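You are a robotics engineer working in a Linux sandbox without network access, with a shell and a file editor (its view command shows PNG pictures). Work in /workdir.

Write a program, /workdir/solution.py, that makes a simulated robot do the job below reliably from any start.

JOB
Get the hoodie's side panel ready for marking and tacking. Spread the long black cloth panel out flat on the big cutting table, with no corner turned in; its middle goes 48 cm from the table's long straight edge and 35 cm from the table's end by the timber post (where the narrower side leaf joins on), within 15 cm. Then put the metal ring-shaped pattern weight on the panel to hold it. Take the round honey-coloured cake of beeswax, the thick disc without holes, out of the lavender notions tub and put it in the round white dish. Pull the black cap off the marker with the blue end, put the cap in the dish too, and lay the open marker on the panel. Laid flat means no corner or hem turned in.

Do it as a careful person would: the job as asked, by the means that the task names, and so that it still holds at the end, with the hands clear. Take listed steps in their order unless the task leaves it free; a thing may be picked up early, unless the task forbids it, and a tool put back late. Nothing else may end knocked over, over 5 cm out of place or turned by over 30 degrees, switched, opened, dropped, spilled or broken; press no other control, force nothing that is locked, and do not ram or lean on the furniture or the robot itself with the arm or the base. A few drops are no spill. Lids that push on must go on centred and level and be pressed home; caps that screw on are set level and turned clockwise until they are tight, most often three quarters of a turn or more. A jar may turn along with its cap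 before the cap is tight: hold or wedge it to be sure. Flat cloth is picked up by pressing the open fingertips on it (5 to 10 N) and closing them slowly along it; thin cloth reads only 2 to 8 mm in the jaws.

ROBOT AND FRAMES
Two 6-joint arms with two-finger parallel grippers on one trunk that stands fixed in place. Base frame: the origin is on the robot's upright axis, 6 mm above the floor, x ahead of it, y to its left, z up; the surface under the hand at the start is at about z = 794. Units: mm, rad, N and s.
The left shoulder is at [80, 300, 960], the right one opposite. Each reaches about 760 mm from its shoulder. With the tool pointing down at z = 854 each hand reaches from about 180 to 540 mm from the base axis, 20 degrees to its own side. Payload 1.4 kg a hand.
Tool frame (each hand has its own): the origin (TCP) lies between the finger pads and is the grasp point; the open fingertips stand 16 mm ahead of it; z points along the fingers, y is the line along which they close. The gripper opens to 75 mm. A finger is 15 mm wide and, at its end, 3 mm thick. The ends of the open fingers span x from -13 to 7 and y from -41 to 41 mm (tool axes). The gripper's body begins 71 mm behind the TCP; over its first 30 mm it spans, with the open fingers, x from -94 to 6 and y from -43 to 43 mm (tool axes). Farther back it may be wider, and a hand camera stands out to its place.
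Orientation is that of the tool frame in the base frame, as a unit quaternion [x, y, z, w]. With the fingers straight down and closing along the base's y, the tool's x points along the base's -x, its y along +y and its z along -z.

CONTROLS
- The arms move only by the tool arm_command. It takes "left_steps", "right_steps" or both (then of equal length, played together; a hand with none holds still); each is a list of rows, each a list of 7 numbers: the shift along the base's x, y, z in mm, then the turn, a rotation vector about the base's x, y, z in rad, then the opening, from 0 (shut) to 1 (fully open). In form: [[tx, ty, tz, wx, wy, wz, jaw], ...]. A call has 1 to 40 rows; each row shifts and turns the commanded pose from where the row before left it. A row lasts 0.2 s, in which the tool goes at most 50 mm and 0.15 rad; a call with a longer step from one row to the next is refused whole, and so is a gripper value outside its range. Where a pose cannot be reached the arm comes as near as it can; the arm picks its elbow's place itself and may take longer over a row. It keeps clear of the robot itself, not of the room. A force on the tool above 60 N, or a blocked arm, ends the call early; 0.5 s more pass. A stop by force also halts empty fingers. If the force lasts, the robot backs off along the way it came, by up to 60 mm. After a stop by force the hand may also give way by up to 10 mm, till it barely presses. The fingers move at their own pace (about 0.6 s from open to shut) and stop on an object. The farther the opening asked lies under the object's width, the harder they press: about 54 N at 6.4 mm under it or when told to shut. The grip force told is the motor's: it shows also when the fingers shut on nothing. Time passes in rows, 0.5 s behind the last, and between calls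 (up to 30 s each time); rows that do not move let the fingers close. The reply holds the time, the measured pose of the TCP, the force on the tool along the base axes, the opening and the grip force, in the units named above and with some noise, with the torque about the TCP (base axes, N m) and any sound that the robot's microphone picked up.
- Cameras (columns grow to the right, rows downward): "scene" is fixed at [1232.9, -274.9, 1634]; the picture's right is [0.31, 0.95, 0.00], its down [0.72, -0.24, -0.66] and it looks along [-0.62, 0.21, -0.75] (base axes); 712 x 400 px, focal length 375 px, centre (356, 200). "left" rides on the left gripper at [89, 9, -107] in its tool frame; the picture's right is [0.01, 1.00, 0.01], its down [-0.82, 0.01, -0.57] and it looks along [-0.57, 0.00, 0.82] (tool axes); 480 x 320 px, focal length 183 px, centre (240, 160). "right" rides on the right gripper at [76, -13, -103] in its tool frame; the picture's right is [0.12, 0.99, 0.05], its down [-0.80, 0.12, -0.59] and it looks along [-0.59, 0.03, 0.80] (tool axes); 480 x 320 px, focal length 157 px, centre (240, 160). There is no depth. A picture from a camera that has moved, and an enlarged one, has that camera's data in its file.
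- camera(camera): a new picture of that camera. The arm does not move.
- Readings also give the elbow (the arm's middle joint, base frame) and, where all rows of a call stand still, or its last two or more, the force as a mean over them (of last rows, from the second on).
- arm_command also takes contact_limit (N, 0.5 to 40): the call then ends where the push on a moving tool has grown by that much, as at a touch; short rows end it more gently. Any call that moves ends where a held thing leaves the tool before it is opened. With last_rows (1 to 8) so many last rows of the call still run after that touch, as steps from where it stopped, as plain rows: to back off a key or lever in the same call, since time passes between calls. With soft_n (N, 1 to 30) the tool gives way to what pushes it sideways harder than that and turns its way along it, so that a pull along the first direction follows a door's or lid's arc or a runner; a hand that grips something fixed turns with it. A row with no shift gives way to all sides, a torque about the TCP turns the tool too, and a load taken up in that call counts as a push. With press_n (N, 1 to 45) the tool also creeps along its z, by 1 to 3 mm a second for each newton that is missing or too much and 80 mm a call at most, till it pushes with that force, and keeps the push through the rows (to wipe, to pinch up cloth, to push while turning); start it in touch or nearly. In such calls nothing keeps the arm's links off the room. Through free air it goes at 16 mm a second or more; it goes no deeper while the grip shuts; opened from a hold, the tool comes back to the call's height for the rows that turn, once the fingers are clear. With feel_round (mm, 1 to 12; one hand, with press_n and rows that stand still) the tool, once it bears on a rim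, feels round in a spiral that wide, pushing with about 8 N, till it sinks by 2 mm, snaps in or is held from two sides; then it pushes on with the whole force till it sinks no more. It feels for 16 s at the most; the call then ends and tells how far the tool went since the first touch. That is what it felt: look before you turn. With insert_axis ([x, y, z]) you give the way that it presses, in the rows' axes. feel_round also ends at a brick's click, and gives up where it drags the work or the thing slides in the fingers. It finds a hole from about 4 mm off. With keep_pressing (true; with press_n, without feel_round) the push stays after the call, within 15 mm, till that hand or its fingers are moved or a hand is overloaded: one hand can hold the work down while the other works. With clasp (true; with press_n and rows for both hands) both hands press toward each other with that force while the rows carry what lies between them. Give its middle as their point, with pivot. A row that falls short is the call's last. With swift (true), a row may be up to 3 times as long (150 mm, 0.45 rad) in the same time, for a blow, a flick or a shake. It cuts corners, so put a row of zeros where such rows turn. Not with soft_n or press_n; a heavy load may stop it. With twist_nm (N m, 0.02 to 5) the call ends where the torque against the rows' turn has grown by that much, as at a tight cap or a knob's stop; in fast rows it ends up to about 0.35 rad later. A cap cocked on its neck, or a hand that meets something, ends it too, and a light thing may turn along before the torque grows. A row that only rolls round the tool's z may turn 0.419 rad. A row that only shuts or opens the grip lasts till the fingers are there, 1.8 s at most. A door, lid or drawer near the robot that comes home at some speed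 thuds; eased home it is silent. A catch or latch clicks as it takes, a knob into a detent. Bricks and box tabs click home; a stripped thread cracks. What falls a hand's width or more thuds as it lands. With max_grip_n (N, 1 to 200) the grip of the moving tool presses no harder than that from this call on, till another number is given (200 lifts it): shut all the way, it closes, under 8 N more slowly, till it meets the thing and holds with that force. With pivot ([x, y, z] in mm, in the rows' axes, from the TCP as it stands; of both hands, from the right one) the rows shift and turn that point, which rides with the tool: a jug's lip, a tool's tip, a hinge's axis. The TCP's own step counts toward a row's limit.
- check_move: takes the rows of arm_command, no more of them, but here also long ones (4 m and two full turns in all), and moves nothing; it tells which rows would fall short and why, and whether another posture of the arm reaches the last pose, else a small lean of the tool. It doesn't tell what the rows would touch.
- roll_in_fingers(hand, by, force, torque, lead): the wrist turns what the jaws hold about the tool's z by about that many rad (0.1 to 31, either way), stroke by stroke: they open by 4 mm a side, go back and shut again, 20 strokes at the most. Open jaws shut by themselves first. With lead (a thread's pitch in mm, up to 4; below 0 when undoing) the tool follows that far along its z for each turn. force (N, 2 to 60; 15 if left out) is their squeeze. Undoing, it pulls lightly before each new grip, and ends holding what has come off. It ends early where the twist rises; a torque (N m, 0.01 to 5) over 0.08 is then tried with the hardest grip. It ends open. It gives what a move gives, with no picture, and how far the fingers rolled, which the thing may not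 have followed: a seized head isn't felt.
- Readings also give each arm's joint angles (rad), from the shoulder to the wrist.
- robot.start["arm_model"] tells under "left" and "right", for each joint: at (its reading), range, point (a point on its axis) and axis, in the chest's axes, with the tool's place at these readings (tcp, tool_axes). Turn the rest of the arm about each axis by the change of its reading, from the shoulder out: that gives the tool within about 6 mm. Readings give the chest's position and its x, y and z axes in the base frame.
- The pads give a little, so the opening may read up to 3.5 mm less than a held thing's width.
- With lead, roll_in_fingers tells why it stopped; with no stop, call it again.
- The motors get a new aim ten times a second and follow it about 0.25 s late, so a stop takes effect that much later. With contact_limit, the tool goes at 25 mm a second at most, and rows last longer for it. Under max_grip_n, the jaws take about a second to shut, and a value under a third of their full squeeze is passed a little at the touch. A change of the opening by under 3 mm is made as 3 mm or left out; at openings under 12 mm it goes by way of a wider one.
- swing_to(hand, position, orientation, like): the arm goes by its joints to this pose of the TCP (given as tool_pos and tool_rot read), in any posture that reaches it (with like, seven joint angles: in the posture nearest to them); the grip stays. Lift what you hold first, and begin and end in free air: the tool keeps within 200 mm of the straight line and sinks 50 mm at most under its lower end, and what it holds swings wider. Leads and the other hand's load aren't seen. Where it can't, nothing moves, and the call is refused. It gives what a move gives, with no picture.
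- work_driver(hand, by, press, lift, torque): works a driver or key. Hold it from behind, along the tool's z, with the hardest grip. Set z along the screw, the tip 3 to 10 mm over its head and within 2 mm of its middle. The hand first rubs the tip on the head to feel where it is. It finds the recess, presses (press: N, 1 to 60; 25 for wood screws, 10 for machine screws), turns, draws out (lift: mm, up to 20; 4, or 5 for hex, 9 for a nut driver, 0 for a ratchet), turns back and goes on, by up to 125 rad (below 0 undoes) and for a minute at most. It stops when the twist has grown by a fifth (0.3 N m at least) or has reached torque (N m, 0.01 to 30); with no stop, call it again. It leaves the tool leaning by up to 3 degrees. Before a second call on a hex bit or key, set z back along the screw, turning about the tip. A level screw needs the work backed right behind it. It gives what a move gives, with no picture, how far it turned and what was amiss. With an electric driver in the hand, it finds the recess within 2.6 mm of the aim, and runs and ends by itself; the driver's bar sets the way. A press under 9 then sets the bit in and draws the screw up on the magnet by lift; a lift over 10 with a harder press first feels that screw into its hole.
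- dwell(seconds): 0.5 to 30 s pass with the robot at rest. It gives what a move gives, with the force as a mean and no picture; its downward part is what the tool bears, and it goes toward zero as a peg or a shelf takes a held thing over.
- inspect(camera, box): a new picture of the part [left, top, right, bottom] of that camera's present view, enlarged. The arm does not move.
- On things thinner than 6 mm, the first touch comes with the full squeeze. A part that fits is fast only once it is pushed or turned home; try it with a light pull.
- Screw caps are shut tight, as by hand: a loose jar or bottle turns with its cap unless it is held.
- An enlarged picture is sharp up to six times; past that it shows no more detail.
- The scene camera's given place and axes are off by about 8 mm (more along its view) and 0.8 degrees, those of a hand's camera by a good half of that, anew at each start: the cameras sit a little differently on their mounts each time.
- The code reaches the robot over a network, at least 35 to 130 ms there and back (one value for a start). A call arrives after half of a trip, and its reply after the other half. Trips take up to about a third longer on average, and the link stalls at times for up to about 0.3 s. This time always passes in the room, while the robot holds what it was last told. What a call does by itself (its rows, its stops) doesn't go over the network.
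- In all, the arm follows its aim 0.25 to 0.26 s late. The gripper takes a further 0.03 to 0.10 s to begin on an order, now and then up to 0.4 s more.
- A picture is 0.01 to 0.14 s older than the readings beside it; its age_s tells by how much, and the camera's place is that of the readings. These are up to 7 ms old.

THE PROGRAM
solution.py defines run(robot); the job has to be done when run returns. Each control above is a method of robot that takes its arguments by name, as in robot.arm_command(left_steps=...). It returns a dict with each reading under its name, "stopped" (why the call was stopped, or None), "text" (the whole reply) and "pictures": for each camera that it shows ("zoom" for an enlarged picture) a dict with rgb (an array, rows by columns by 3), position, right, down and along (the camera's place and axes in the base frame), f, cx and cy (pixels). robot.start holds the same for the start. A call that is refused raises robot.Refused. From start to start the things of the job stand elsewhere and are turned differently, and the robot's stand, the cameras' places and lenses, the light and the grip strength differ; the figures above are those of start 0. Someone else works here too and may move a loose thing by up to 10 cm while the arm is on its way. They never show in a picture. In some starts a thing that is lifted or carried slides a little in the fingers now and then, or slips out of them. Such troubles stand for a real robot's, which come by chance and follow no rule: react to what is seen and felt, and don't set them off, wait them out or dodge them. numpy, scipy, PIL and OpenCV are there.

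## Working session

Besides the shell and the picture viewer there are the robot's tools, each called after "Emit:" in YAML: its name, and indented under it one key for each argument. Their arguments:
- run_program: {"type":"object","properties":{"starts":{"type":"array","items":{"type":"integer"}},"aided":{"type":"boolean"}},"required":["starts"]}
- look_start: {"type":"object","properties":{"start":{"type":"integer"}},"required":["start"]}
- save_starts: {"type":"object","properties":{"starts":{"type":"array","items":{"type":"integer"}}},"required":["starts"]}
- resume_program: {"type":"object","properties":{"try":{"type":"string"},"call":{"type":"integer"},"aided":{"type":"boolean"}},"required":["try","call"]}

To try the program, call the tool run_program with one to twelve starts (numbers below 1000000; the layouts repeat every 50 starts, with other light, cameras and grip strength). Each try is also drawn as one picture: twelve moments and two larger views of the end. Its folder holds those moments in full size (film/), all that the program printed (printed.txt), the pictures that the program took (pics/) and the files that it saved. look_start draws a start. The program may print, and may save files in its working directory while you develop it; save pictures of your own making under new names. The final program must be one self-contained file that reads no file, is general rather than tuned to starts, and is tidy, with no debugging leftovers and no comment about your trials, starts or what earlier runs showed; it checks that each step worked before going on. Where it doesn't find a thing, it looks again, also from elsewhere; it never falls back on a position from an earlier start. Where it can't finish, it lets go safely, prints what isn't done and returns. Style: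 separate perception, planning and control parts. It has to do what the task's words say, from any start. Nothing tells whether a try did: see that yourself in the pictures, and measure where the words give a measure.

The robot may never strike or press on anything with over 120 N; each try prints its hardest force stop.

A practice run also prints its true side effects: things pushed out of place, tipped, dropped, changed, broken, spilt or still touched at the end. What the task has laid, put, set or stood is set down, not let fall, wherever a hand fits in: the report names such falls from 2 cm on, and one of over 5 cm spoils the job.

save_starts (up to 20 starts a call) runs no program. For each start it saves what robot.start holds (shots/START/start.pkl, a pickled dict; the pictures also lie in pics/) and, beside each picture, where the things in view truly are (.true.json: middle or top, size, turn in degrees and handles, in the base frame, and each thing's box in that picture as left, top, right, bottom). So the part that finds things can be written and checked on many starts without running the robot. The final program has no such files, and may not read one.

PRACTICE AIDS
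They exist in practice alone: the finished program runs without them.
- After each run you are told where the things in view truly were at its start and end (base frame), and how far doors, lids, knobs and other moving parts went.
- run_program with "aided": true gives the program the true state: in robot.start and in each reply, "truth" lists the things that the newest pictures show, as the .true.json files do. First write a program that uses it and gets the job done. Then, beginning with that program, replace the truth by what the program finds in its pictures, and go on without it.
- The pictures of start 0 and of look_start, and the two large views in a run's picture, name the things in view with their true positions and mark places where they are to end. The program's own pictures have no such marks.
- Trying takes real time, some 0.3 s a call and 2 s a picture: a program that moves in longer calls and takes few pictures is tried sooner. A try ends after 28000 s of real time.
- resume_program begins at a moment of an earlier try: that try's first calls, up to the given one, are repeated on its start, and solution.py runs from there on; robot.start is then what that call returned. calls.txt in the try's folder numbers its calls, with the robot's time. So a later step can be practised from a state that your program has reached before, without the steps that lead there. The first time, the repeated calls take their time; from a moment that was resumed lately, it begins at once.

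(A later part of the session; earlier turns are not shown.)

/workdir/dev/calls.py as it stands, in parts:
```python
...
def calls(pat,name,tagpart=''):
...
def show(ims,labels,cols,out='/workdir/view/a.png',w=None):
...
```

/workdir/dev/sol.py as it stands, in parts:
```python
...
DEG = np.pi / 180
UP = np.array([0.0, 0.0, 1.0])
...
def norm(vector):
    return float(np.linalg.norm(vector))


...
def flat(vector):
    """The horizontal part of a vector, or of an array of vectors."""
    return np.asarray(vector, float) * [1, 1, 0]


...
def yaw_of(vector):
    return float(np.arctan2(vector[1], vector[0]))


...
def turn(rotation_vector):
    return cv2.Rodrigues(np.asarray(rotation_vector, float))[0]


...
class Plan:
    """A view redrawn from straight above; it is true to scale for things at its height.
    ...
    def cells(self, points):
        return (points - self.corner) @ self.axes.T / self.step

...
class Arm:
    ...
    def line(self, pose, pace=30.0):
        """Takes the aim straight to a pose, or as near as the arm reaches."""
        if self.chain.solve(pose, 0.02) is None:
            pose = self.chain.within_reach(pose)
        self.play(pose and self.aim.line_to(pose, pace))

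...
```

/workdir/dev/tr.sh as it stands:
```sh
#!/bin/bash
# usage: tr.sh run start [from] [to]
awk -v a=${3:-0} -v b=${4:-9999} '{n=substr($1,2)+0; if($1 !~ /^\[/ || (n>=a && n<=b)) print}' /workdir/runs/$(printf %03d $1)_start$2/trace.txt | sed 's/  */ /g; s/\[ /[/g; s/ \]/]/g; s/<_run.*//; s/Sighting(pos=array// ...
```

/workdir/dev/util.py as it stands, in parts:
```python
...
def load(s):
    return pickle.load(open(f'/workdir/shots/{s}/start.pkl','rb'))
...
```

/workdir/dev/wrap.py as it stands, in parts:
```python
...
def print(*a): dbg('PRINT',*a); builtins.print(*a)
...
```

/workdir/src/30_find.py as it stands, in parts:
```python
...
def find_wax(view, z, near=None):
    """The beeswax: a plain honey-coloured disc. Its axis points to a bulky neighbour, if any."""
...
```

Emit:
run_program:
  starts: [25,101,100,102,104,105,106,107,108,109,111,112]
  aided: true

```text
start 25: the program ran to its end; ended at 286 s after 211 calls; force stops 0; side effects: none; picture: runs/022_start25/film.png
truly, at the start (base frame, mm): black side panel middle [548.0, -392.0, 802.0], its own corners [[374.0, -347.0, 802.0], [382.0, -459.0, 802.0], [718.0, -430.0, 802.0], [710.0, -318.0, 802.0]], 100% lying open; left end of the cutting table top [765.0, -125.0, 800.0], turned -84.0 degrees; pattern weight middle [340.0, -221.0, 804.0], turned 111.0 degrees; cake of beeswax middle [494.0, 101.0, 812.0], turned 36.0 degrees; sorting dish top [482.0, -69.0, 807.0], turned -90.0 degrees; fabric marker middle [370.0, -280.0, 808.0], turned -89.0 degrees; thread cone middle [437.0, 282.0, 849.0], turned -73.0 degrees; spool of thread middle [381.0, 296.0, 829.0], turned -73.0 degrees; spool of thread middle [431.0, 330.0, 829.0], turned -73.0 degrees; spool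 of thread middle [380.0, 255.0, 829.0], turned -73.0 degrees; spool of thread middle [335.0, 234.0, 829.0], turned -73.0 degrees; marker cap middle [316.0, -279.0, 808.0], turned -89.0 degrees; thread cone middle [371.0, 189.0, 849.0], turned -73.0 degrees; reel of ribbon middle [492.0, 327.0, 811.0], turned -73.0 degrees; card of bias binding middle [435.0, 205.0, 810.0], turned -65.0 degrees; notions tub middle [475.0, 208.0, 826.0], turned -73.0 degrees
truly, at the end (base frame, mm): black side panel middle [694.0, -159.0, 802.0], its own corners [[522.0, -208.0, 802.0], [585.0, -300.0, 802.0], [860.0, -105.0, 802.0], [796.0, -14.0, 802.0]], 100% lying open; left end of the cutting table top [765.0, -125.0, 800.0], turned -84.0 degrees; pattern weight middle [685.0, -154.0, 807.0], turned 59.0 degrees; cake of beeswax middle [492.0, -74.0, 815.0], turned 20.0 degrees; sorting dish top [487.0, -62.0, 807.0], turned -92.0 degrees; fabric marker middle [601.0, -221.0, 811.0], turned -16.0 degrees; spool of thread middle [381.0, 297.0, 829.0], turned -73.0 degrees; spool of thread middle [432.0, 330.0, 829.0], turned -73.0 degrees; spool of thread middle [380.0, 255.0, 829.0], turned -73.0 degrees; thread cone middle [437.0, 282.0, 849.0], turned -73.0 degrees; spool of thread middle [335.0, 234.0, 829.0], turned -73.0 degrees; reel of ribbon middle [492.0, 327.0, 811.0], turned -73.0 degrees; thread cone middle [372.0, 189.0, 849.0], turned -73.0 degrees; card of bias binding middle [436.0, 205.0, 810.0], turned -65.0 degrees; reel of ribbon middle [557.0, 310.0, 814.0], turned -73.0 degrees; card of bias binding middle [516.0, 250.0, 810.0], turned 11.0 degrees
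truly, parts that move: top left chest drawer slides from 0 (shut) to 323 (open) mm: 0 at the start, 0 to 0 on the way, 0 at the end

start 101: the program ran to its end; ended at 317 s after 241 calls; force stops 0; side effects: none; picture: runs/022_start101/film.png
truly, at the start (base frame, mm): black side panel middle [446.0, -496.0, 795.0], its own corners [[284.0, -420.0, 795.0], [271.0, -531.0, 795.0], [606.0, -565.0, 795.0], [619.0, -454.0, 795.0]], 100% lying open; left end of the cutting table top [710.0, -275.0, 794.0], turned -94.0 degrees; pattern weight middle [270.0, -174.0, 798.0], turned -91.0 degrees; cake of beeswax middle [467.0, -7.0, 806.0], turned -75.0 degrees; sorting dish top [416.0, -164.0, 801.0], turned -101.0 degrees; fabric marker middle [292.0, -359.0, 801.0], turned -86.0 degrees; spool of thread middle [372.0, 177.0, 823.0], turned -96.0 degrees; marker cap middle [237.0, -362.0, 801.0], turned -86.0 degrees; spool of thread middle [439.0, 217.0, 823.0], turned -96.0 degrees; spool of thread middle [422.0, 180.0, 823.0], turned -96.0 degrees; thread cone middle [388.0, 122.0, 843.0], turned -96.0 degrees; sorting dish middle [416.0, -164.0, 812.0], turned -101.0 degrees; thread cone middle [485.0, 182.0, 843.0], turned -96.0 degrees; spool of thread middle [498.0, 228.0, 823.0], turned -96.0 degrees; spare button middle [329.0, 106.0, 799.0], turned -96.0 degrees; thimble middle [361.0, 76.0, 808.0], turned -96.0 degrees
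truly, at the end (base frame, mm): black side panel middle [629.0, -331.0, 795.0], its own corners [[453.0, -298.0, 795.0], [469.0, -409.0, 795.0], [802.0, -357.0, 795.0], [785.0, -246.0, 795.0]], 100% lying open; left end of the cutting table top [710.0, -275.0, 794.0], turned -94.0 degrees; pattern weight middle [610.0, -349.0, 800.0], turned -93.0 degrees; cake of beeswax middle [425.0, -168.0, 809.0], turned -48.0 degrees; sorting dish top [422.0, -156.0, 801.0], turned -100.0 degrees; fabric marker middle [522.0, -346.0, 804.0], turned -56.0 degrees; spool of thread middle [439.0, 217.0, 823.0], turned -96.0 degrees; spool of thread middle [372.0, 177.0, 823.0], turned -96.0 degrees; spool of thread middle [422.0, 179.0, 823.0], turned -96.0 degrees; spool of thread middle [498.0, 228.0, 823.0], turned -96.0 degrees; thread cone middle [485.0, 182.0, 843.0], turned -96.0 degrees; thread cone middle [388.0, 122.0, 843.0], turned -96.0 degrees; spare button middle [329.0, 106.0, 799.0], turned -96.0 degrees
truly, parts that move: top left chest drawer slides from 0 (shut) to 323 (open) mm: 0 at the start, 0 to 0 on the way, 0 at the end
weighting the panel: the ring weight slipped out of the fingers
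putting the beeswax in the dish: stopped in row 3 (right hand): the held thing left the tool; the commanded pose is now the measured one

start 100: the program ran to its end; ended at 291 s after 214 calls; force stops 0; side effects: purple bead tipped; picture: runs/022_start100/film.png
truly, at the start (base frame, mm): black side panel middle [541.0, -436.0, 795.0], its own corners [[367.0, -392.0, 795.0], [376.0, -504.0, 795.0], [712.0, -474.0, 795.0], [703.0, -363.0, 795.0]], 100% lying open; left end of the cutting table top [759.0, -170.0, 794.0], turned -84.0 degrees; pattern weight middle [344.0, -121.0, 798.0], turned -149.0 degrees; cake of beeswax middle [470.0, 40.0, 806.0], turned -42.0 degrees; sorting dish top [471.0, -114.0, 801.0], turned -71.0 degrees; fabric marker middle [377.0, -321.0, 801.0], turned -69.0 degrees; thread cone middle [371.0, 155.0, 843.0], turned -87.0 degrees; spare button middle [315.0, 129.0, 799.0], turned -87.0 degrees; thimble middle [352.0, 105.0, 808.0], turned -87.0 degrees; spare button middle [322.0, 97.0, 799.0], turned -57.0 degrees; spool of thread middle [346.0, 206.0, 823.0], turned -87.0 degrees; ribbed plastic tag middle [391.0, 68.0, 800.0], turned -112.0 degrees; spool of thread middle [394.0, 217.0, 823.0], turned -87.0 degrees; sorting dish middle [471.0, -114.0, 812.0], turned -71.0 degrees; big purple bead middle [427.0, 28.0, 806.0], turned -87.0 degrees; marker cap middle [326.0, -340.0, 801.0], turned -69.0 degrees
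truly, at the end (base frame, mm): black side panel middle [690.0, -209.0, 795.0], its own corners [[518.0, -260.0, 795.0], [582.0, -352.0, 795.0], [856.0, -154.0, 795.0], [791.0, -63.0, 795.0]], 100% lying open; left end of the cutting table top [759.0, -170.0, 794.0], turned -84.0 degrees; pattern weight middle [674.0, -215.0, 800.0], turned -172.0 degrees; cake of beeswax middle [472.0, -124.0, 809.0], turned -57.0 degrees; sorting dish top [473.0, -111.0, 801.0], turned -71.0 degrees; fabric marker middle [588.0, -274.0, 804.0], turned -15.0 degrees; spool of thread middle [346.0, 206.0, 823.0], turned -87.0 degrees; spool of thread middle [462.0, 277.0, 823.0], turned -87.0 degrees; spool of thread middle [394.0, 217.0, 823.0], turned -87.0 degrees; thread cone middle [457.0, 230.0, 843.0], turned -87.0 degrees; thread cone middle [371.0, 155.0, 843.0], turned -87.0 degrees; reel of ribbon middle [520.0, 261.0, 805.0], turned -87.0 degrees; spare button middle [315.0, 129.0, 799.0], turned -87.0 degrees; card of bias binding middle [437.0, 156.0, 803.0], turned -79.0 degrees; thimble middle [352.0, 105.0, 808.0], turned -87.0 degrees; notions tub middle [477.0, 149.0, 820.0], turned -87.0 degrees
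truly, parts that move: top left chest drawer slides from 0 (shut) to 323 (open) mm: 0 at the start, 0 to 0 on the way, 0 at the end

start 102: the program ran to its end; ended at 264 s after 204 calls; force stops 0; side effects: none; picture: runs/022_start102/film.png
truly, at the start (base frame, mm): black side panel middle [415.0, -396.0, 798.0], its own corners [[251.0, -325.0, 798.0], [242.0, -437.0, 798.0], [578.0, -460.0, 798.0], [587.0, -349.0, 798.0]], 100% lying open; left end of the cutting table top [672.0, -167.0, 797.0], turned -93.0 degrees; pattern weight middle [410.0, -245.0, 801.0], turned -11.0 degrees; cake of beeswax middle [431.0, 79.0, 809.0], turned 77.0 degrees; sorting dish top [374.0, -61.0, 804.0], turned -93.0 degrees; fabric marker middle [259.0, -258.0, 805.0], turned -92.0 degrees; spool of thread middle [327.0, 258.0, 826.0], turned -93.0 degrees; thread cone middle [346.0, 204.0, 846.0], turned -93.0 degrees; spool of thread middle [376.0, 263.0, 826.0], turned -93.0 degrees; spool of thread middle [391.0, 301.0, 826.0], turned -93.0 degrees; thread cone middle [440.0, 268.0, 846.0], turned -93.0 degrees; spool of thread middle [450.0, 315.0, 826.0], turned -93.0 degrees; marker cap middle [204.0, -255.0, 804.0], turned -92.0 degrees; spare button middle [288.0, 185.0, 802.0], turned -93.0 degrees; thimble middle [321.0, 157.0, 811.0], turned -93.0 degrees; card of bias binding middle [411.0, 197.0, 806.0], turned -85.0 degrees
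truly, at the end (base frame, mm): black side panel middle [627.0, -211.0, 798.0], its own corners [[461.0, -276.0, 798.0], [533.0, -361.0, 798.0], [787.0, -140.0, 798.0], [713.0, -56.0, 798.0]], 100% lying open; left end of the cutting table top [672.0, -167.0, 797.0], turned -93.0 degrees; pattern weight middle [616.0, -201.0, 804.0], turned -11.0 degrees; cake of beeswax middle [381.0, -63.0, 812.0], turned 94.0 degrees; sorting dish top [380.0, -58.0, 804.0], turned -95.0 degrees; fabric marker middle [557.0, -263.0, 807.0], turned -81.0 degrees; spool of thread middle [391.0, 301.0, 826.0], turned -93.0 degrees; spool of thread middle [376.0, 263.0, 826.0], turned -93.0 degrees; spool of thread middle [450.0, 315.0, 826.0], turned -93.0 degrees; thread cone middle [440.0, 268.0, 846.0], turned -93.0 degrees; thread cone middle [346.0, 204.0, 846.0], turned -93.0 degrees; reel of ribbon middle [506.0, 292.0, 808.0], turned -93.0 degrees; card of bias binding middle [412.0, 197.0, 806.0], turned -85.0 degrees; notions tub middle [450.0, 186.0, 823.0], turned -93.0 degrees; card of bias binding middle [502.0, 211.0, 806.0], turned -9.0 degrees; reel of ribbon middle [561.0, 254.0, 811.0], turned -93.0 degrees
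putting the cap in the dish: the dish is nowhere to be seen
putting the cap in the dish: the dish is nowhere to be seen
putting the cap in the dish: the dish is nowhere to be seen
putting the cap in the dish: the dish is nowhere to be seen
putting the cap in the dish: the dish is nowhere to be seen
Not done: putting the cap in the dish

start 104: the program ran to its end; ended at 264 s after 195 calls; force stops 0; side effects: purple bead tipped; picture: runs/022_start104/film.png
truly, at the start (base frame, mm): black side panel middle [446.0, -488.0, 802.0], its own corners [[279.0, -421.0, 801.0], [273.0, -533.0, 801.0], [610.0, -548.0, 801.0], [616.0, -436.0, 801.0]], 100% lying open; left end of the cutting table top [696.0, -252.0, 800.0], turned -91.0 degrees; pattern weight middle [421.0, -332.0, 804.0], turned -173.0 degrees; cake of beeswax middle [415.0, 11.0, 812.0], turned -3.0 degrees; sorting dish top [414.0, -152.0, 807.0], turned -77.0 degrees; fabric marker middle [305.0, -359.0, 808.0], turned -97.0 degrees; thread cone middle [348.0, 147.0, 849.0], turned -101.0 degrees; thimble middle [317.0, 104.0, 814.0], turned -101.0 degrees; spare button middle [286.0, 103.0, 805.0], turned -71.0 degrees; ribbed plastic tag middle [346.0, 57.0, 806.0], turned -126.0 degrees; marker cap middle [251.0, -351.0, 808.0], turned -97.0 degrees; big purple bead middle [370.0, 10.0, 812.0], turned -101.0 degrees; spare button middle [288.0, 136.0, 806.0], turned -101.0 degrees; chalk pencil middle [384.0, -11.0, 809.0], turned 81.0 degrees; spool of thread middle [337.0, 203.0, 829.0], turned -101.0 degrees; sorting dish middle [414.0, -152.0, 818.0], turned -77.0 degrees
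truly, at the end (base frame, mm): black side panel middle [645.0, -266.0, 802.0], its own corners [[472.0, -312.0, 801.0], [534.0, -405.0, 801.0], [812.0, -214.0, 801.0], [749.0, -122.0, 801.0]], 100% lying open; left end of the cutting table top [696.0, -252.0, 800.0], turned -91.0 degrees; pattern weight middle [640.0, -258.0, 807.0], turned -174.0 degrees; cake of beeswax middle [423.0, -157.0, 815.0], turned 1.0 degrees; sorting dish top [419.0, -145.0, 807.0], turned -78.0 degrees; fabric marker middle [561.0, -305.0, 810.0], turned -12.0 degrees; spool of thread middle [410.0, 240.0, 829.0], turned -101.0 degrees; spool of thread middle [340.0, 206.0, 829.0], turned -101.0 degrees; spool of thread middle [390.0, 204.0, 829.0], turned -101.0 degrees; spool of thread middle [470.0, 245.0, 829.0], turned -101.0 degrees; thread cone middle [453.0, 200.0, 849.0], turned -101.0 degrees; thread cone middle [351.0, 149.0, 849.0], turned -101.0 degrees; thimble middle [320.0, 106.0, 814.0], turned -101.0 degrees; reel of ribbon middle [522.0, 214.0, 811.0], turned -101.0 degrees; card of bias binding middle [415.0, 133.0, 809.0], turned -93.0 degrees

start 105: the program ran to its end; ended at 268 s after 187 calls; force stops 0; side effects: none; picture: runs/022_start105/film.png
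truly, at the start (base frame, mm): black side panel middle [433.0, -417.0, 792.0], its own corners [[275.0, -334.0, 792.0], [257.0, -445.0, 792.0], [590.0, -494.0, 792.0], [608.0, -383.0, 792.0]], 100% lying open; left end of the cutting table top [707.0, -208.0, 791.0], turned -97.0 degrees; pattern weight middle [316.0, -161.0, 794.0], turned 143.0 degrees; cake of beeswax middle [460.0, 86.0, 802.0], turned 69.0 degrees; sorting dish top [425.0, -95.0, 797.0], turned -93.0 degrees; fabric marker middle [300.0, -274.0, 798.0], turned -101.0 degrees; thread cone middle [396.0, 223.0, 839.0], turned -102.0 degrees; spool of thread middle [386.0, 280.0, 819.0], turned -102.0 degrees; spool of thread middle [435.0, 277.0, 819.0], turned -102.0 degrees; spare button middle [336.0, 214.0, 796.0], turned -102.0 degrees; marker cap middle [246.0, -263.0, 798.0], turned -101.0 degrees; spool of thread middle [457.0, 312.0, 819.0], turned -102.0 degrees; thimble middle [364.0, 181.0, 805.0], turned -102.0 degrees; spare button middle [333.0, 181.0, 796.0], turned -72.0 degrees; sorting dish middle [425.0, -95.0, 809.0], turned -93.0 degrees; thread cone middle [499.0, 272.0, 839.0], turned -102.0 degrees
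truly, at the end (base frame, mm): black side panel middle [640.0, -233.0, 792.0], its own corners [[461.0, -243.0, 792.0], [505.0, -346.0, 792.0], [813.0, -219.0, 792.0], [772.0, -115.0, 792.0]], 100% lying open; left end of the cutting table top [707.0, -208.0, 791.0], turned -97.0 degrees; pattern weight middle [633.0, -237.0, 797.0], turned 110.0 degrees; cake of beeswax middle [442.0, -104.0, 805.0], turned 97.0 degrees; sorting dish top [432.0, -96.0, 797.0], turned -90.0 degrees; fabric marker middle [534.0, -277.0, 801.0], turned -107.0 degrees; spool of thread middle [387.0, 281.0, 819.0], turned -102.0 degrees; spool of thread middle [457.0, 313.0, 819.0], turned -102.0 degrees; spool of thread middle [436.0, 278.0, 819.0], turned -102.0 degrees; thread cone middle [397.0, 224.0, 839.0], turned -102.0 degrees; spare button middle [336.0, 215.0, 796.0], turned -102.0 degrees; spool of thread middle [517.0, 318.0, 819.0], turned -102.0 degrees; thread cone middle [500.0, 273.0, 839.0], turned -102.0 degrees; thimble middle [365.0, 182.0, 805.0], turned -102.0 degrees; card of bias binding middle [461.0, 207.0, 800.0], turned -94.0 degrees; reel of ribbon middle [569.0, 286.0, 801.0], turned -102.0 degrees

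start 106: the program ran to its end; ended at 275 s after 206 calls; force stops 0; side effects: none; picture: runs/022_start106/film.png
truly, at the start (base frame, mm): black side panel middle [433.0, -519.0, 792.0], its own corners [[271.0, -442.0, 792.0], [258.0, -553.0, 792.0], [593.0, -589.0, 792.0], [607.0, -478.0, 792.0]], 100% lying open; left end of the cutting table top [698.0, -299.0, 791.0], turned -95.0 degrees; pattern weight middle [285.0, -258.0, 794.0], turned -124.0 degrees; cake of beeswax middle [422.0, 3.0, 802.0], turned 127.0 degrees; sorting dish top [415.0, -194.0, 797.0], turned -114.0 degrees; fabric marker middle [293.0, -381.0, 798.0], turned -78.0 degrees; thimble middle [344.0, 113.0, 805.0], turned -112.0 degrees; spare button middle [313.0, 118.0, 796.0], turned -82.0 degrees; thread cone middle [382.0, 149.0, 839.0], turned -112.0 degrees; ribbed plastic tag middle [363.0, 62.0, 796.0], turned -137.0 degrees; big purple bead middle [377.0, 11.0, 803.0], turned -112.0 degrees; spare button middle [321.0, 150.0, 796.0], turned -112.0 degrees; purple bead middle [393.0, 21.0, 800.0], turned -112.0 degrees; chalk pencil middle [388.0, -13.0, 800.0], turned 70.0 degrees; purple bead middle [417.0, 36.0, 800.0], turned -112.0 degrees; marker cap middle [239.0, -390.0, 798.0], turned -78.0 degrees
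truly, at the end (base frame, mm): black side panel middle [631.0, -287.0, 792.0], its own corners [[454.0, -310.0, 792.0], [505.0, -410.0, 792.0], [803.0, -264.0, 792.0], [757.0, -162.0, 792.0]], 100% lying open; left end of the cutting table top [698.0, -299.0, 791.0], turned -95.0 degrees; pattern weight middle [623.0, -267.0, 797.0], turned 174.0 degrees; cake of beeswax middle [420.0, -205.0, 805.0], turned 140.0 degrees; sorting dish top [424.0, -193.0, 797.0], turned -116.0 degrees; fabric marker middle [550.0, -310.0, 801.0], turned -97.0 degrees; spool of thread middle [382.0, 206.0, 819.0], turned -112.0 degrees; spool of thread middle [457.0, 226.0, 819.0], turned -112.0 degrees; spool of thread middle [431.0, 195.0, 819.0], turned -112.0 degrees; thread cone middle [382.0, 149.0, 839.0], turned -112.0 degrees; spool of thread middle [518.0, 220.0, 819.0], turned -112.0 degrees; thread cone middle [492.0, 179.0, 839.0], turned -112.0 degrees; card of bias binding middle [442.0, 121.0, 800.0], turned -104.0 degrees
putting the cap in the dish: an arm fell short of its aim

start 107: the program ran to its end; ended at 270 s after 200 calls; force stops 0; side effects: purple bead tipped; picture: runs/022_start107/film.png
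truly, at the start (base frame, mm): black side panel middle [469.0, -446.0, 799.0], its own corners [[303.0, -379.0, 799.0], [297.0, -491.0, 799.0], [634.0, -506.0, 799.0], [640.0, -394.0, 799.0]], 100% lying open; left end of the cutting table top [720.0, -210.0, 797.0], turned -91.0 degrees; pattern weight middle [465.0, -261.0, 801.0], turned 134.0 degrees; cake of beeswax middle [434.0, 59.0, 809.0], turned 48.0 degrees; sorting dish top [434.0, -125.0, 804.0], turned -78.0 degrees; fabric marker middle [328.0, -316.0, 805.0], turned -90.0 degrees; thimble middle [339.0, 156.0, 812.0], turned -103.0 degrees; spare button middle [309.0, 156.0, 802.0], turned -73.0 degrees; big purple bead middle [389.0, 60.0, 810.0], turned -103.0 degrees; ribbed plastic tag middle [366.0, 108.0, 803.0], turned -128.0 degrees; sorting dish middle [434.0, -125.0, 815.0], turned -78.0 degrees; thread cone middle [372.0, 197.0, 846.0], turned -103.0 degrees; spare button middle [311.0, 189.0, 803.0], turned -103.0 degrees; chalk pencil middle [403.0, 38.0, 807.0], turned 79.0 degrees; marker cap middle [273.0, -315.0, 805.0], turned -90.0 degrees; thread cone middle [487.0, 77.0, 833.0], turned 33.0 degrees
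truly, at the end (base frame, mm): black side panel middle [650.0, -254.0, 799.0], its own corners [[487.0, -316.0, 799.0], [556.0, -404.0, 799.0], [807.0, -181.0, 799.0], [731.0, -98.0, 799.0]], 100% lying open; left end of the cutting table top [720.0, -210.0, 797.0], turned -91.0 degrees; pattern weight middle [646.0, -253.0, 804.0], turned 123.0 degrees; cake of beeswax middle [445.0, -126.0, 812.0], turned 87.0 degrees; sorting dish top [442.0, -115.0, 804.0], turned -79.0 degrees; fabric marker middle [566.0, -318.0, 808.0], turned -7.0 degrees; spool of thread middle [363.0, 254.0, 826.0], turned -103.0 degrees; spool of thread middle [412.0, 251.0, 826.0], turned -103.0 degrees; thread cone middle [372.0, 197.0, 846.0], turned -103.0 degrees; spool of thread middle [494.0, 289.0, 826.0], turned -103.0 degrees; thread cone middle [476.0, 245.0, 846.0], turned -103.0 degrees; card of bias binding middle [436.0, 179.0, 807.0], turned -95.0 degrees; reel of ribbon middle [545.0, 256.0, 808.0], turned -103.0 degrees; notions tub middle [471.0, 161.0, 823.0], turned -103.0 degrees; ribbed plastic tag middle [366.0, 108.0, 803.0], turned -128.0 degrees

start 108: the program ran to its end; ended at 257 s after 198 calls; force stops 0; side effects: none; picture: runs/022_start108/film.png
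truly, at the start (base frame, mm): black side panel middle [490.0, -504.0, 794.0], its own corners [[326.0, -432.0, 794.0], [316.0, -543.0, 794.0], [652.0, -569.0, 794.0], [662.0, -458.0, 794.0]], 100% lying open; left end of the cutting table top [748.0, -277.0, 793.0], turned -93.0 degrees; pattern weight middle [436.0, -324.0, 796.0], turned -89.0 degrees; cake of beeswax middle [505.0, -30.0, 804.0], turned 61.0 degrees; sorting dish top [450.0, -177.0, 799.0], turned -90.0 degrees; fabric marker middle [331.0, -379.0, 800.0], turned -109.0 degrees; marker cap middle [280.0, -359.0, 800.0], turned -109.0 degrees; spool of thread middle [398.0, 148.0, 821.0], turned -92.0 degrees; spool of thread middle [462.0, 192.0, 821.0], turned -92.0 degrees; sorting dish middle [450.0, -177.0, 811.0], turned -90.0 degrees; spool of thread middle [447.0, 154.0, 821.0], turned -92.0 degrees; thread cone middle [418.0, 94.0, 841.0], turned -92.0 degrees; thread cone middle [510.0, 160.0, 841.0], turned -92.0 degrees; spool of thread middle [520.0, 207.0, 821.0], turned -92.0 degrees; spare button middle [360.0, 75.0, 798.0], turned -92.0 degrees; thimble middle [394.0, 47.0, 807.0], turned -92.0 degrees
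truly, at the end (base frame, mm): black side panel middle [661.0, -292.0, 794.0], its own corners [[496.0, -356.0, 794.0], [566.0, -443.0, 794.0], [821.0, -220.0, 794.0], [747.0, -136.0, 794.0]], 100% lying open; left end of the cutting table top [748.0, -277.0, 793.0], turned -93.0 degrees; pattern weight middle [651.0, -284.0, 799.0], turned -159.0 degrees; cake of beeswax middle [468.0, -183.0, 807.0], turned 46.0 degrees; sorting dish top [460.0, -177.0, 799.0], turned -89.0 degrees; fabric marker middle [568.0, -354.0, 803.0], turned -12.0 degrees; spool of thread middle [465.0, 195.0, 821.0], turned -92.0 degrees; spool of thread middle [401.0, 150.0, 821.0], turned -92.0 degrees; spool of thread middle [451.0, 157.0, 821.0], turned -92.0 degrees; spool of thread middle [523.0, 210.0, 821.0], turned -92.0 degrees; thread cone middle [514.0, 164.0, 841.0], turned -92.0 degrees; thread cone middle [422.0, 97.0, 841.0], turned -92.0 degrees
truly, parts that move: top left chest drawer slides from 0 (shut) to 323 (open) mm: 0 at the start, 0 to 0 on the way, 0 at the end

start 109: the program ran to its end; ended at 273 s after 201 calls; force stops 0; side effects: none; picture: runs/022_start109/film.png
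truly, at the start (base frame, mm): black side panel middle [494.0, -447.0, 798.0], its own corners [[325.0, -386.0, 798.0], [323.0, -498.0, 798.0], [660.0, -500.0, 798.0], [662.0, -389.0, 798.0]], 100% lying open; left end of the cutting table top [736.0, -202.0, 797.0], turned -89.0 degrees; pattern weight middle [450.0, -298.0, 801.0], turned 34.0 degrees; cake of beeswax middle [488.0, 34.0, 809.0], turned -158.0 degrees; sorting dish top [451.0, -124.0, 804.0], turned -102.0 degrees; fabric marker middle [328.0, -311.0, 804.0], turned -83.0 degrees; spool of thread middle [410.0, 246.0, 826.0], turned -83.0 degrees; spool of thread middle [354.0, 192.0, 826.0], turned -83.0 degrees; spool of thread middle [402.0, 206.0, 826.0], turned -83.0 degrees; thread cone middle [463.0, 222.0, 846.0], turned -83.0 degrees; thread cone middle [382.0, 142.0, 846.0], turned -83.0 degrees; spool of thread middle [466.0, 270.0, 826.0], turned -83.0 degrees; marker cap middle [273.0, -317.0, 804.0], turned -83.0 degrees; sorting dish middle [451.0, -124.0, 815.0], turned -102.0 degrees; spare button middle [328.0, 113.0, 802.0], turned -83.0 degrees; card of bias binding middle [448.0, 147.0, 806.0], turned -75.0 degrees
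truly, at the end (base frame, mm): black side panel middle [641.0, -231.0, 798.0], its own corners [[513.0, -354.0, 798.0], [612.0, -406.0, 798.0], [760.0, -104.0, 798.0], [660.0, -55.0, 798.0]], 100% lying open; left end of the cutting table top [736.0, -202.0, 797.0], turned -89.0 degrees; pattern weight middle [638.0, -235.0, 803.0], turned 38.0 degrees; cake of beeswax middle [459.0, -135.0, 812.0], turned -173.0 degrees; sorting dish top [454.0, -124.0, 804.0], turned -106.0 degrees; fabric marker middle [583.0, -321.0, 807.0], turned 2.0 degrees; spool of thread middle [410.0, 246.0, 826.0], turned -83.0 degrees; spool of thread middle [466.0, 270.0, 826.0], turned -83.0 degrees; spool of thread middle [354.0, 192.0, 826.0], turned -83.0 degrees; spool of thread middle [402.0, 206.0, 826.0], turned -83.0 degrees; thread cone middle [463.0, 222.0, 846.0], turned -83.0 degrees; thread cone middle [382.0, 142.0, 846.0], turned -83.0 degrees; reel of ribbon middle [525.0, 257.0, 808.0], turned -83.0 degrees; spare button middle [328.0, 113.0, 802.0], turned -83.0 degrees; card of bias binding middle [448.0, 147.0, 806.0], turned -75.0 degrees

start 111: the program ran to its end; ended at 270 s after 203 calls; force stops 0; side effects: purple bead tipped; picture: runs/022_start111/film.png
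truly, at the start (base frame, mm): black side panel middle [556.0, -478.0, 807.0], its own corners [[381.0, -436.0, 806.0], [391.0, -547.0, 806.0], [727.0, -515.0, 806.0], [717.0, -403.0, 806.0]], 100% lying open; left end of the cutting table top [771.0, -210.0, 805.0], turned -83.0 degrees; pattern weight middle [345.0, -202.0, 809.0], turned 155.0 degrees; cake of beeswax middle [490.0, 1.0, 817.0], turned 8.0 degrees; sorting dish top [482.0, -149.0, 812.0], turned -79.0 degrees; fabric marker middle [390.0, -379.0, 813.0], turned -89.0 degrees; spool of thread middle [450.0, 234.0, 834.0], turned -79.0 degrees; spool of thread middle [396.0, 206.0, 834.0], turned -79.0 degrees; marker cap middle [335.0, -379.0, 813.0], turned -89.0 degrees; thread cone middle [451.0, 187.0, 854.0], turned -79.0 degrees; spool of thread middle [391.0, 166.0, 834.0], turned -79.0 degrees; reel of ribbon middle [509.0, 226.0, 816.0], turned -79.0 degrees; spool of thread middle [344.0, 148.0, 834.0], turned -79.0 degrees; sorting dish middle [482.0, -149.0, 823.0], turned -79.0 degrees; thread cone middle [376.0, 100.0, 854.0], turned -79.0 degrees; card of bias binding middle [442.0, 110.0, 814.0], turned -71.0 degrees
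truly, at the end (base frame, mm): black side panel middle [666.0, -229.0, 807.0], its own corners [[513.0, -318.0, 806.0], [597.0, -392.0, 806.0], [811.0, -135.0, 806.0], [726.0, -63.0, 806.0]], 100% lying open; left end of the cutting table top [771.0, -210.0, 805.0], turned -83.0 degrees; pattern weight middle [685.0, -197.0, 812.0], turned 147.0 degrees; cake of beeswax middle [484.0, -163.0, 824.0], turned -36.0 degrees; sorting dish top [489.0, -142.0, 812.0], turned -75.0 degrees; fabric marker middle [630.0, -267.0, 815.0], turned -19.0 degrees; spool of thread middle [396.0, 206.0, 834.0], turned -79.0 degrees; spool of thread middle [450.0, 234.0, 834.0], turned -79.0 degrees; spool of thread middle [391.0, 166.0, 834.0], turned -79.0 degrees; spool of thread middle [344.0, 148.0, 834.0], turned -79.0 degrees; thread cone middle [451.0, 187.0, 854.0], turned -79.0 degrees; reel of ribbon middle [509.0, 226.0, 816.0], turned -79.0 degrees; thread cone middle [376.0, 101.0, 854.0], turned -79.0 degrees
truly, parts that move: top left chest drawer slides from 0 (shut) to 323 (open) mm: 0 at the start, 0 to 0 on the way, 0 at the end

start 112: the program ran to its end; ended at 334 s after 242 calls; force stops 0; side effects: none; picture: runs/022_start112/film.png
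truly, at the start (base frame, mm): black side panel middle [486.0, -465.0, 796.0], its own corners [[321.0, -396.0, 796.0], [313.0, -507.0, 796.0], [650.0, -527.0, 796.0], [658.0, -415.0, 796.0]], 100% lying open; left end of the cutting table top [740.0, -232.0, 795.0], turned -92.0 degrees; pattern weight middle [453.0, -258.0, 799.0], turned -57.0 degrees; cake of beeswax middle [466.0, 32.0, 807.0], turned 51.0 degrees; sorting dish top [455.0, -119.0, 802.0], turned -73.0 degrees; fabric marker middle [341.0, -322.0, 803.0], turned -96.0 degrees; spool of thread middle [384.0, 222.0, 824.0], turned -100.0 degrees; marker cap middle [287.0, -315.0, 802.0], turned -96.0 degrees; thread cone middle [396.0, 166.0, 844.0], turned -100.0 degrees; spool of thread middle [434.0, 221.0, 824.0], turned -100.0 degrees; spool of thread middle [453.0, 258.0, 824.0], turned -100.0 degrees; spare button middle [336.0, 155.0, 800.0], turned -100.0 degrees; thread cone middle [497.0, 219.0, 844.0], turned -100.0 degrees; thimble middle [366.0, 123.0, 809.0], turned -100.0 degrees; sorting dish middle [455.0, -119.0, 813.0], turned -73.0 degrees; spare button middle [335.0, 121.0, 800.0], turned -70.0 degrees
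truly, at the end (base frame, mm): black side panel middle [666.0, -238.0, 796.0], its own corners [[490.0, -265.0, 796.0], [541.0, -364.0, 796.0], [838.0, -206.0, 796.0], [785.0, -107.0, 796.0]], 100% lying open; left end of the cutting table top [740.0, -232.0, 795.0], turned -92.0 degrees; pattern weight middle [663.0, -247.0, 802.0], turned -143.0 degrees; cake of beeswax middle [466.0, -135.0, 813.0], turned 63.0 degrees; sorting dish top [457.0, -117.0, 802.0], turned -74.0 degrees; fabric marker middle [580.0, -279.0, 805.0], turned -29.0 degrees; spool of thread middle [384.0, 222.0, 824.0], turned -100.0 degrees; spool of thread middle [453.0, 258.0, 824.0], turned -100.0 degrees; spool of thread middle [434.0, 221.0, 824.0], turned -100.0 degrees; thread cone middle [396.0, 166.0, 844.0], turned -100.0 degrees; spool of thread middle [513.0, 264.0, 824.0], turned -100.0 degrees; thread cone middle [497.0, 219.0, 844.0], turned -100.0 degrees; thimble middle [366.0, 123.0, 809.0], turned -100.0 degrees; card of bias binding middle [461.0, 152.0, 804.0], turned -92.0 degrees; reel of ribbon middle [566.0, 234.0, 806.0], turned -100.0 degrees
```

```bash
cd /workdir && python3 dev/sum.py 22
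```

```text
25 miss 79/ 120 120 76 75 | calNone 0 | rim .43 .41 .41 .43 .44 .31 .37 | held .79 | pull 25 | dish 7 13 15 13 | None  | heard pop | 121:beeswax23@line/touch_down 184:dish6@line/lift_off
100 miss 79/ 119 119 91 88 | calNone 1 | rim .41 .44 .46 .45 .47 .32 .30 | held .9 | pull 21 | dish 6 7 13 7 | None  | heard pop | 
101 miss 98/ 100 100 100 97 | calNone 1 | rim .45 .44 .44 .45 .46 .41 .44 .44 .44 .47 .46 .42 .48 .46 .30 .34 .41 | held .93 | pull 14 | dish 154 6 12 15 13 | None  | heard pop | 157:dish5@line/touch_down
102 miss 63/ 63 63 63 60 | calNone 0 | rim .41 .39 .41 .45 .46 .39 | held .92 | pull 14 | dish 3 6 | None dish dish dish dish dish dish dish dish dish dish dish dish dish dish dish dish wax | heard pop | 
104 miss 53/ 56 56 55 54 | calNone 1 | rim .40 .38 .44 .45 .46 .35 .39 | held .88 | pull 25 | dish 3 27 11 26 | None  | heard pop | 
105 miss 72/ 75 75 75 73 | calNone 0 | rim .45 .46 .41 .44 .45 .30 .38 | held .8 | pull 14 | dish 4 26 11 25 | None wax | heard pop | 
106 miss 68/ 65 65 65 61 | calNone 0 | rim .45 .44 .29 .46 .43 .51 .44 .44 .45 .32 .40 .41 | held .9 | pull 28 | dish 5 18 13 19 | None  | heard pop | 52:weight97@line/travel 112:beeswax21@line/take 115:beeswax25@line/touch_down
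107 miss 83/ 83 83 83 77 | calNone 6 | rim .40 .45 .44 .45 .46 .38 .40 | held .83 | pull 24 | dish 3 9 10 49 | None cap | heard pop | 170:dish8@open_to/put_in_dish
108 miss 88/ 92 92 92 86 | calNone 2 | rim .40 .45 .41 .41 .41 .45 .45 .33 .45 | held .9 | pull 14 | dish 6 26 8 26 | None  | heard pop | 51:weight35@line/travel 166:dish6@line/touch_down
109 miss 99/ 98 98 98 95 | calNone 6 | rim .42 .43 .44 .45 .47 .34 .31 .37 | held .62 | pull 21 | dish 9 10 15 10 | None  | heard pop | 173:dish5@open_to/put_in_dish
111 miss 107/ 95 95 95 94 | calNone 1 | rim .43 .41 .39 .39 .44 .41 .30 .35 .35 .35 | held .88 | pull 24 | dish 8 49 27 50 | None wax | heard pop | 174:dish7@open_to/put_in_dish
112 miss 74/ 110 110 76 73 | calNone 0 | rim .38 .37 .37 .44 .41 .41 .43 .43 .45 .45 .35 .38 | held .93 | pull 17 | dish 6 2 19 2 | None wax | heard pop | 97:weight40@line/travel
```

```bash
cd /workdir && cat > dev/beads.py <<'E'
from calls import *
ims=[];ls=[]
for d in sorted(sum([glob.glob('/workdir/runs/'+p) for p in sys.argv[1:]],[])):
    L=pickle.load(open(d+'/log.pkl','rb'))
    W=[i for i,(t,r) in enumerate(L) if 'move_wax' in t and t.startswith('hand_view<close_in')]
    if not W: continue
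    g=next(i for i in range(W[0],len(L)) if L[i][0].startswith('grip')); i=max(w for w in W if w<g)
    T=L[i][1]['truth']; tub=next(x for t,r in L[:i+1][::-1] for x in r.get('truth') or [] if x['name']=='notions tub' and 'centre' in x)
    R=turn(tub['yaw']*DEG*UP); f=lambda p:((np.array(p)-tub['centre'])@R)[:2].round()
    wax=next(x for x in T if 'beeswax' in x['name'])
    print(d.split('/')[-1],'wax',f(wax['centre']),end=' ')
    h='left' if 'left_steps' in L[g][1]['kw'] else 'right'
    M=Rotation.from_quat(L[g][1][h+'_tool_rot']).as_matrix(); print(h[0],'yaw',round(yaw_of(-M[:,0])/DEG-tub['yaw']))
    if not ims:
        for x in T:
            if 'centre' in x and norm(flat(np.array(x['centre'])-wax['centre']))<90: print('   ',x['name'],f(x['centre']),x['centre'][2]-wax['centre'][2]+8,x.get('size'),round(x['yaw']-tub['yaw']),x.get('tilt'))
    im=L[i][1]['pictures'][h]['rgb']; ims.append(255*(im[60:260,130:360]/im.max())**0.7); ls.append(d.split('start')[1])
show(ims,ls,6)
E
cd dev && python3 beads.py '022*'
```

```text
022_start100 wax [109. -12.] r yaw 112
    cake of beeswax [109. -12.] 8.0 [44.0, 44.0, 16.0] 45 0
    big purple bead [118. -55.] 8.0 [19.0, 19.0, 17.0] 0 0
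    chalk pencil [136. -37.] 5.0 [12.0, 10.0, 122.0] 183 90
    purple bead [103. -44.] 5.0 [11.0, 11.0, 10.0] 0 0
    purple bead [ 89. -39.] 5.0 [11.0, 11.0, 10.0] 0 0
    purple bead [ 80. -29.] 5.0 [11.0, 11.0, 10.0] 0 0
    purple bead [ 76. -16.] 5.0 [11.0, 11.0, 10.0] 0 0
    thread cone [78. 36.] 32.0 [72.0, 72.0, 105.0] 137 95
    ribbed plastic tag [ 76. -89.] 2.0 [28.0, 60.0, 4.0] -25 0
022_start101 wax [108. -13.] r yaw 112
022_start102 wax [108. -13.] r yaw 114
022_start104 wax [108. -14.] r yaw 118
022_start105 wax [108. -14.] r yaw 109
022_start106 wax [108. -14.] r yaw 116
022_start107 wax [108. -13.] r yaw 112
022_start108 wax [109. -13.] r yaw 126
022_start109 wax [108. -13.] r yaw 119
022_start111 wax [108. -13.] r yaw 118
022_start112 wax [108. -13.] r yaw 109
022_start25 wax [108. -13.] r yaw 113
```

View /workdir/view/a.png

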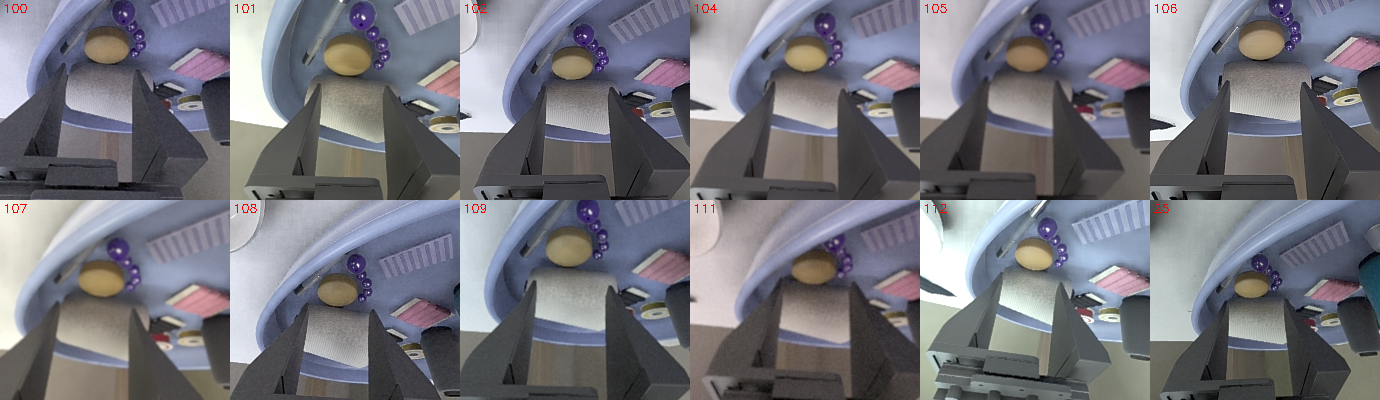

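```bash
cd /workdir && cat > /tmp/a.py <<'E'
import sys; sys.path.insert(0,'dev')
from calls import *
ims=[];ls=[];seen=set()
for l,v,a,T,e in calls('022*','find_wax','close_in'):
    k=l.split(':')[0]
    if k in seen or len(seen)>=4: continue
    seen.add(k); w=find_wax(v,*a); tub=T['notions tub']
    p=Plan(v,w.pos-10*UP,80,0.5,tub['yaw']*DEG); im=np.ascontiguousarray((np.clip(p.rgb*0.8,0,1)**0.7*255).transpose(1,0,2)[::-1])
    for r in (22,50): cv2.circle(im,(160,160),2*r,(0,255,0),1)
    q=p.cells(w.pos+40*w.axis); cv2.line(im,(160,160),(int(q[0]),320-int(q[1])),(255,0,0))
    ims.append(im); ls.append(l)
print(tub)
show(ims,ls,4)
E
python3 /tmp/a.py; W=170 dev/tr.sh 22 104 78 104 | grep -v "rim\|find_"
```

```text
{'name': 'notions tub', 'centre': [449.0, 114.0, 826.0], 'size': [334.0, 416.0, 52.0], 'yaw': -101.0, 'tilt': 0, 'foot_top_z': [800.0, 852.0]}
[78] t=114 r n=20 [170.6 -601.2 999.4] lag [0.6 -1.2 -0.6] [-0.4 -0. -0.3] o 71.1 travel<park<lying<is_on_panel<attempt
[80] on panel ring weight [-49.2]
[83] t=121 r n=25 [393.6 3.3 902.4] lag [2. 3.7 5.3] [0.5 -0.6 0.3] o 54.1 travel<close_in<take<fetch<move_wax<attempt
[85] t=124 r n=8 [389.7 4.4 868.9] lag [2.3 1.6 5.1] [0.6 -0.4 0.3] o 54.1 travel<close_in<take<fetch<move_wax<attempt
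[87] t=127 r n=3 [403.4 4. 844.] lag [-3. -1.2 0.3] [-0.3 -0.1 -0.2] o 54.1 line<move<touch_down<take<fetch<move_wax<attempt
[88] t=128 r n=2 [410.4 9.1 839.8] lag [-1.3 1. 3.4] [-0. -0.4 -0.5] o 54.1 line<move<touch_down<take<fetch<move_wax<attempt
[89] t=129 r n=1 [410.5 9.6 835.6] lag [0. 3.1 4.2] [0.5 -0.5 -0.1] o 54.1 line<sink<touch_down<take<fetch<move_wax<attempt
[90] t=130 r n=1 [410. 7.6 831.6] lag [0.8 3. 5.2] [0.7 -0.4 -0.2] o 54.1 line<sink<touch_down<take<fetch<move_wax<attempt
[91] t=130 r n=1 [409.9 7.8 827.6] lag [1.7 3.7 6.2] [0.8 -0.4 -0.3] o 54.1 line<sink<touch_down<take<fetch<move_wax<attempt
[92] t=131 r n=1 [411.2 10.4 827.4] lag [3.8 7. 11.] [1.5 -1.3 -0.1] o 54.1 line<sink<touch_down<take<fetch<move_wax<attempt
[93] t=132 r n=1 [412.7 11.3 827.1] lag [7.1 10.4 15.7] [2.3 -1.9 -0.] o 54.1 line<sink<touch_down<take<fetch<move_wax<attempt
[94] t=133 r n=1 [413.1 10.8 826.6] lag [7.5 9.9 15.2] [2.3 -1.9 -0.1] o 46.0 open_to<take<fetch<move_wax<attempt
[95] t=134 r n=1 [411.4 8. 817.1] lag [5.8 7.1 10.7] [1.8 -1.6 -0.3] o 46.0 line<sink<take<fetch<move_wax<attempt
[96] t=135 r n=1 [411.3 8.4 817.] lag [4.5 5.5 15.6] [1.6 -1.6 -0.] o 46.0 line<sink<take<fetch<move_wax<attempt
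[97] t=136 r n=1 [413.9 11.9 816.4] lag [5.8 7.3 20.] [1.9 -1.9 -0.] o 46.0 line<sink<take<fetch<move_wax<attempt
[98] t=136 r n=1 [414. 11.8 816.9] lag [5.9 7.2 14.5] [1.9 -1.9 0.1] o 46.0 line<ease<take<fetch<move_wax<attempt
[99] t=138 r n=4 [414.5 12.2 817.1] lag [6.4 7.6 14.7] [1.9 -1.8 -0.] o 42.8 grip<take<fetch<move_wax<attempt
[100] t=139 r n=4 [413.9 11.8 818.5] lag [-0.6 -0.4 -6.6] [-0.2 0.3 0.1] o 42.8 lift_off<take<fetch<move_wax<attempt
[101] t=140 r n=2 [413.2 11.2 827.] lag [-1.9 -1.4 -10.7] [-0.9 1.1 0.1] o 42.8 line<move<lift_off<take<fetch<move_wax<attempt
[102] t=142 r n=3 [401.1 6.1 851.8] lag [2. 1.3 -6.6] [-0.1 0.6 0.2] o 43.0 line<move<take<fetch<move_wax<attempt
[103] t=143 r n=3 [386.3 -1. 876.5] lag [-1.2 -0.8 -7.8] [-0.5 0.6 0.1] o 43.0 line<move<take<fetch<move_wax<attempt
[104] t=145 r n=10 [408.8 -153.2 881.8] lag [-1.7 1. -3.3] [-0.3 1. -0.3] o 43.0 travel<put_in_dish<move_wax<attempt
```

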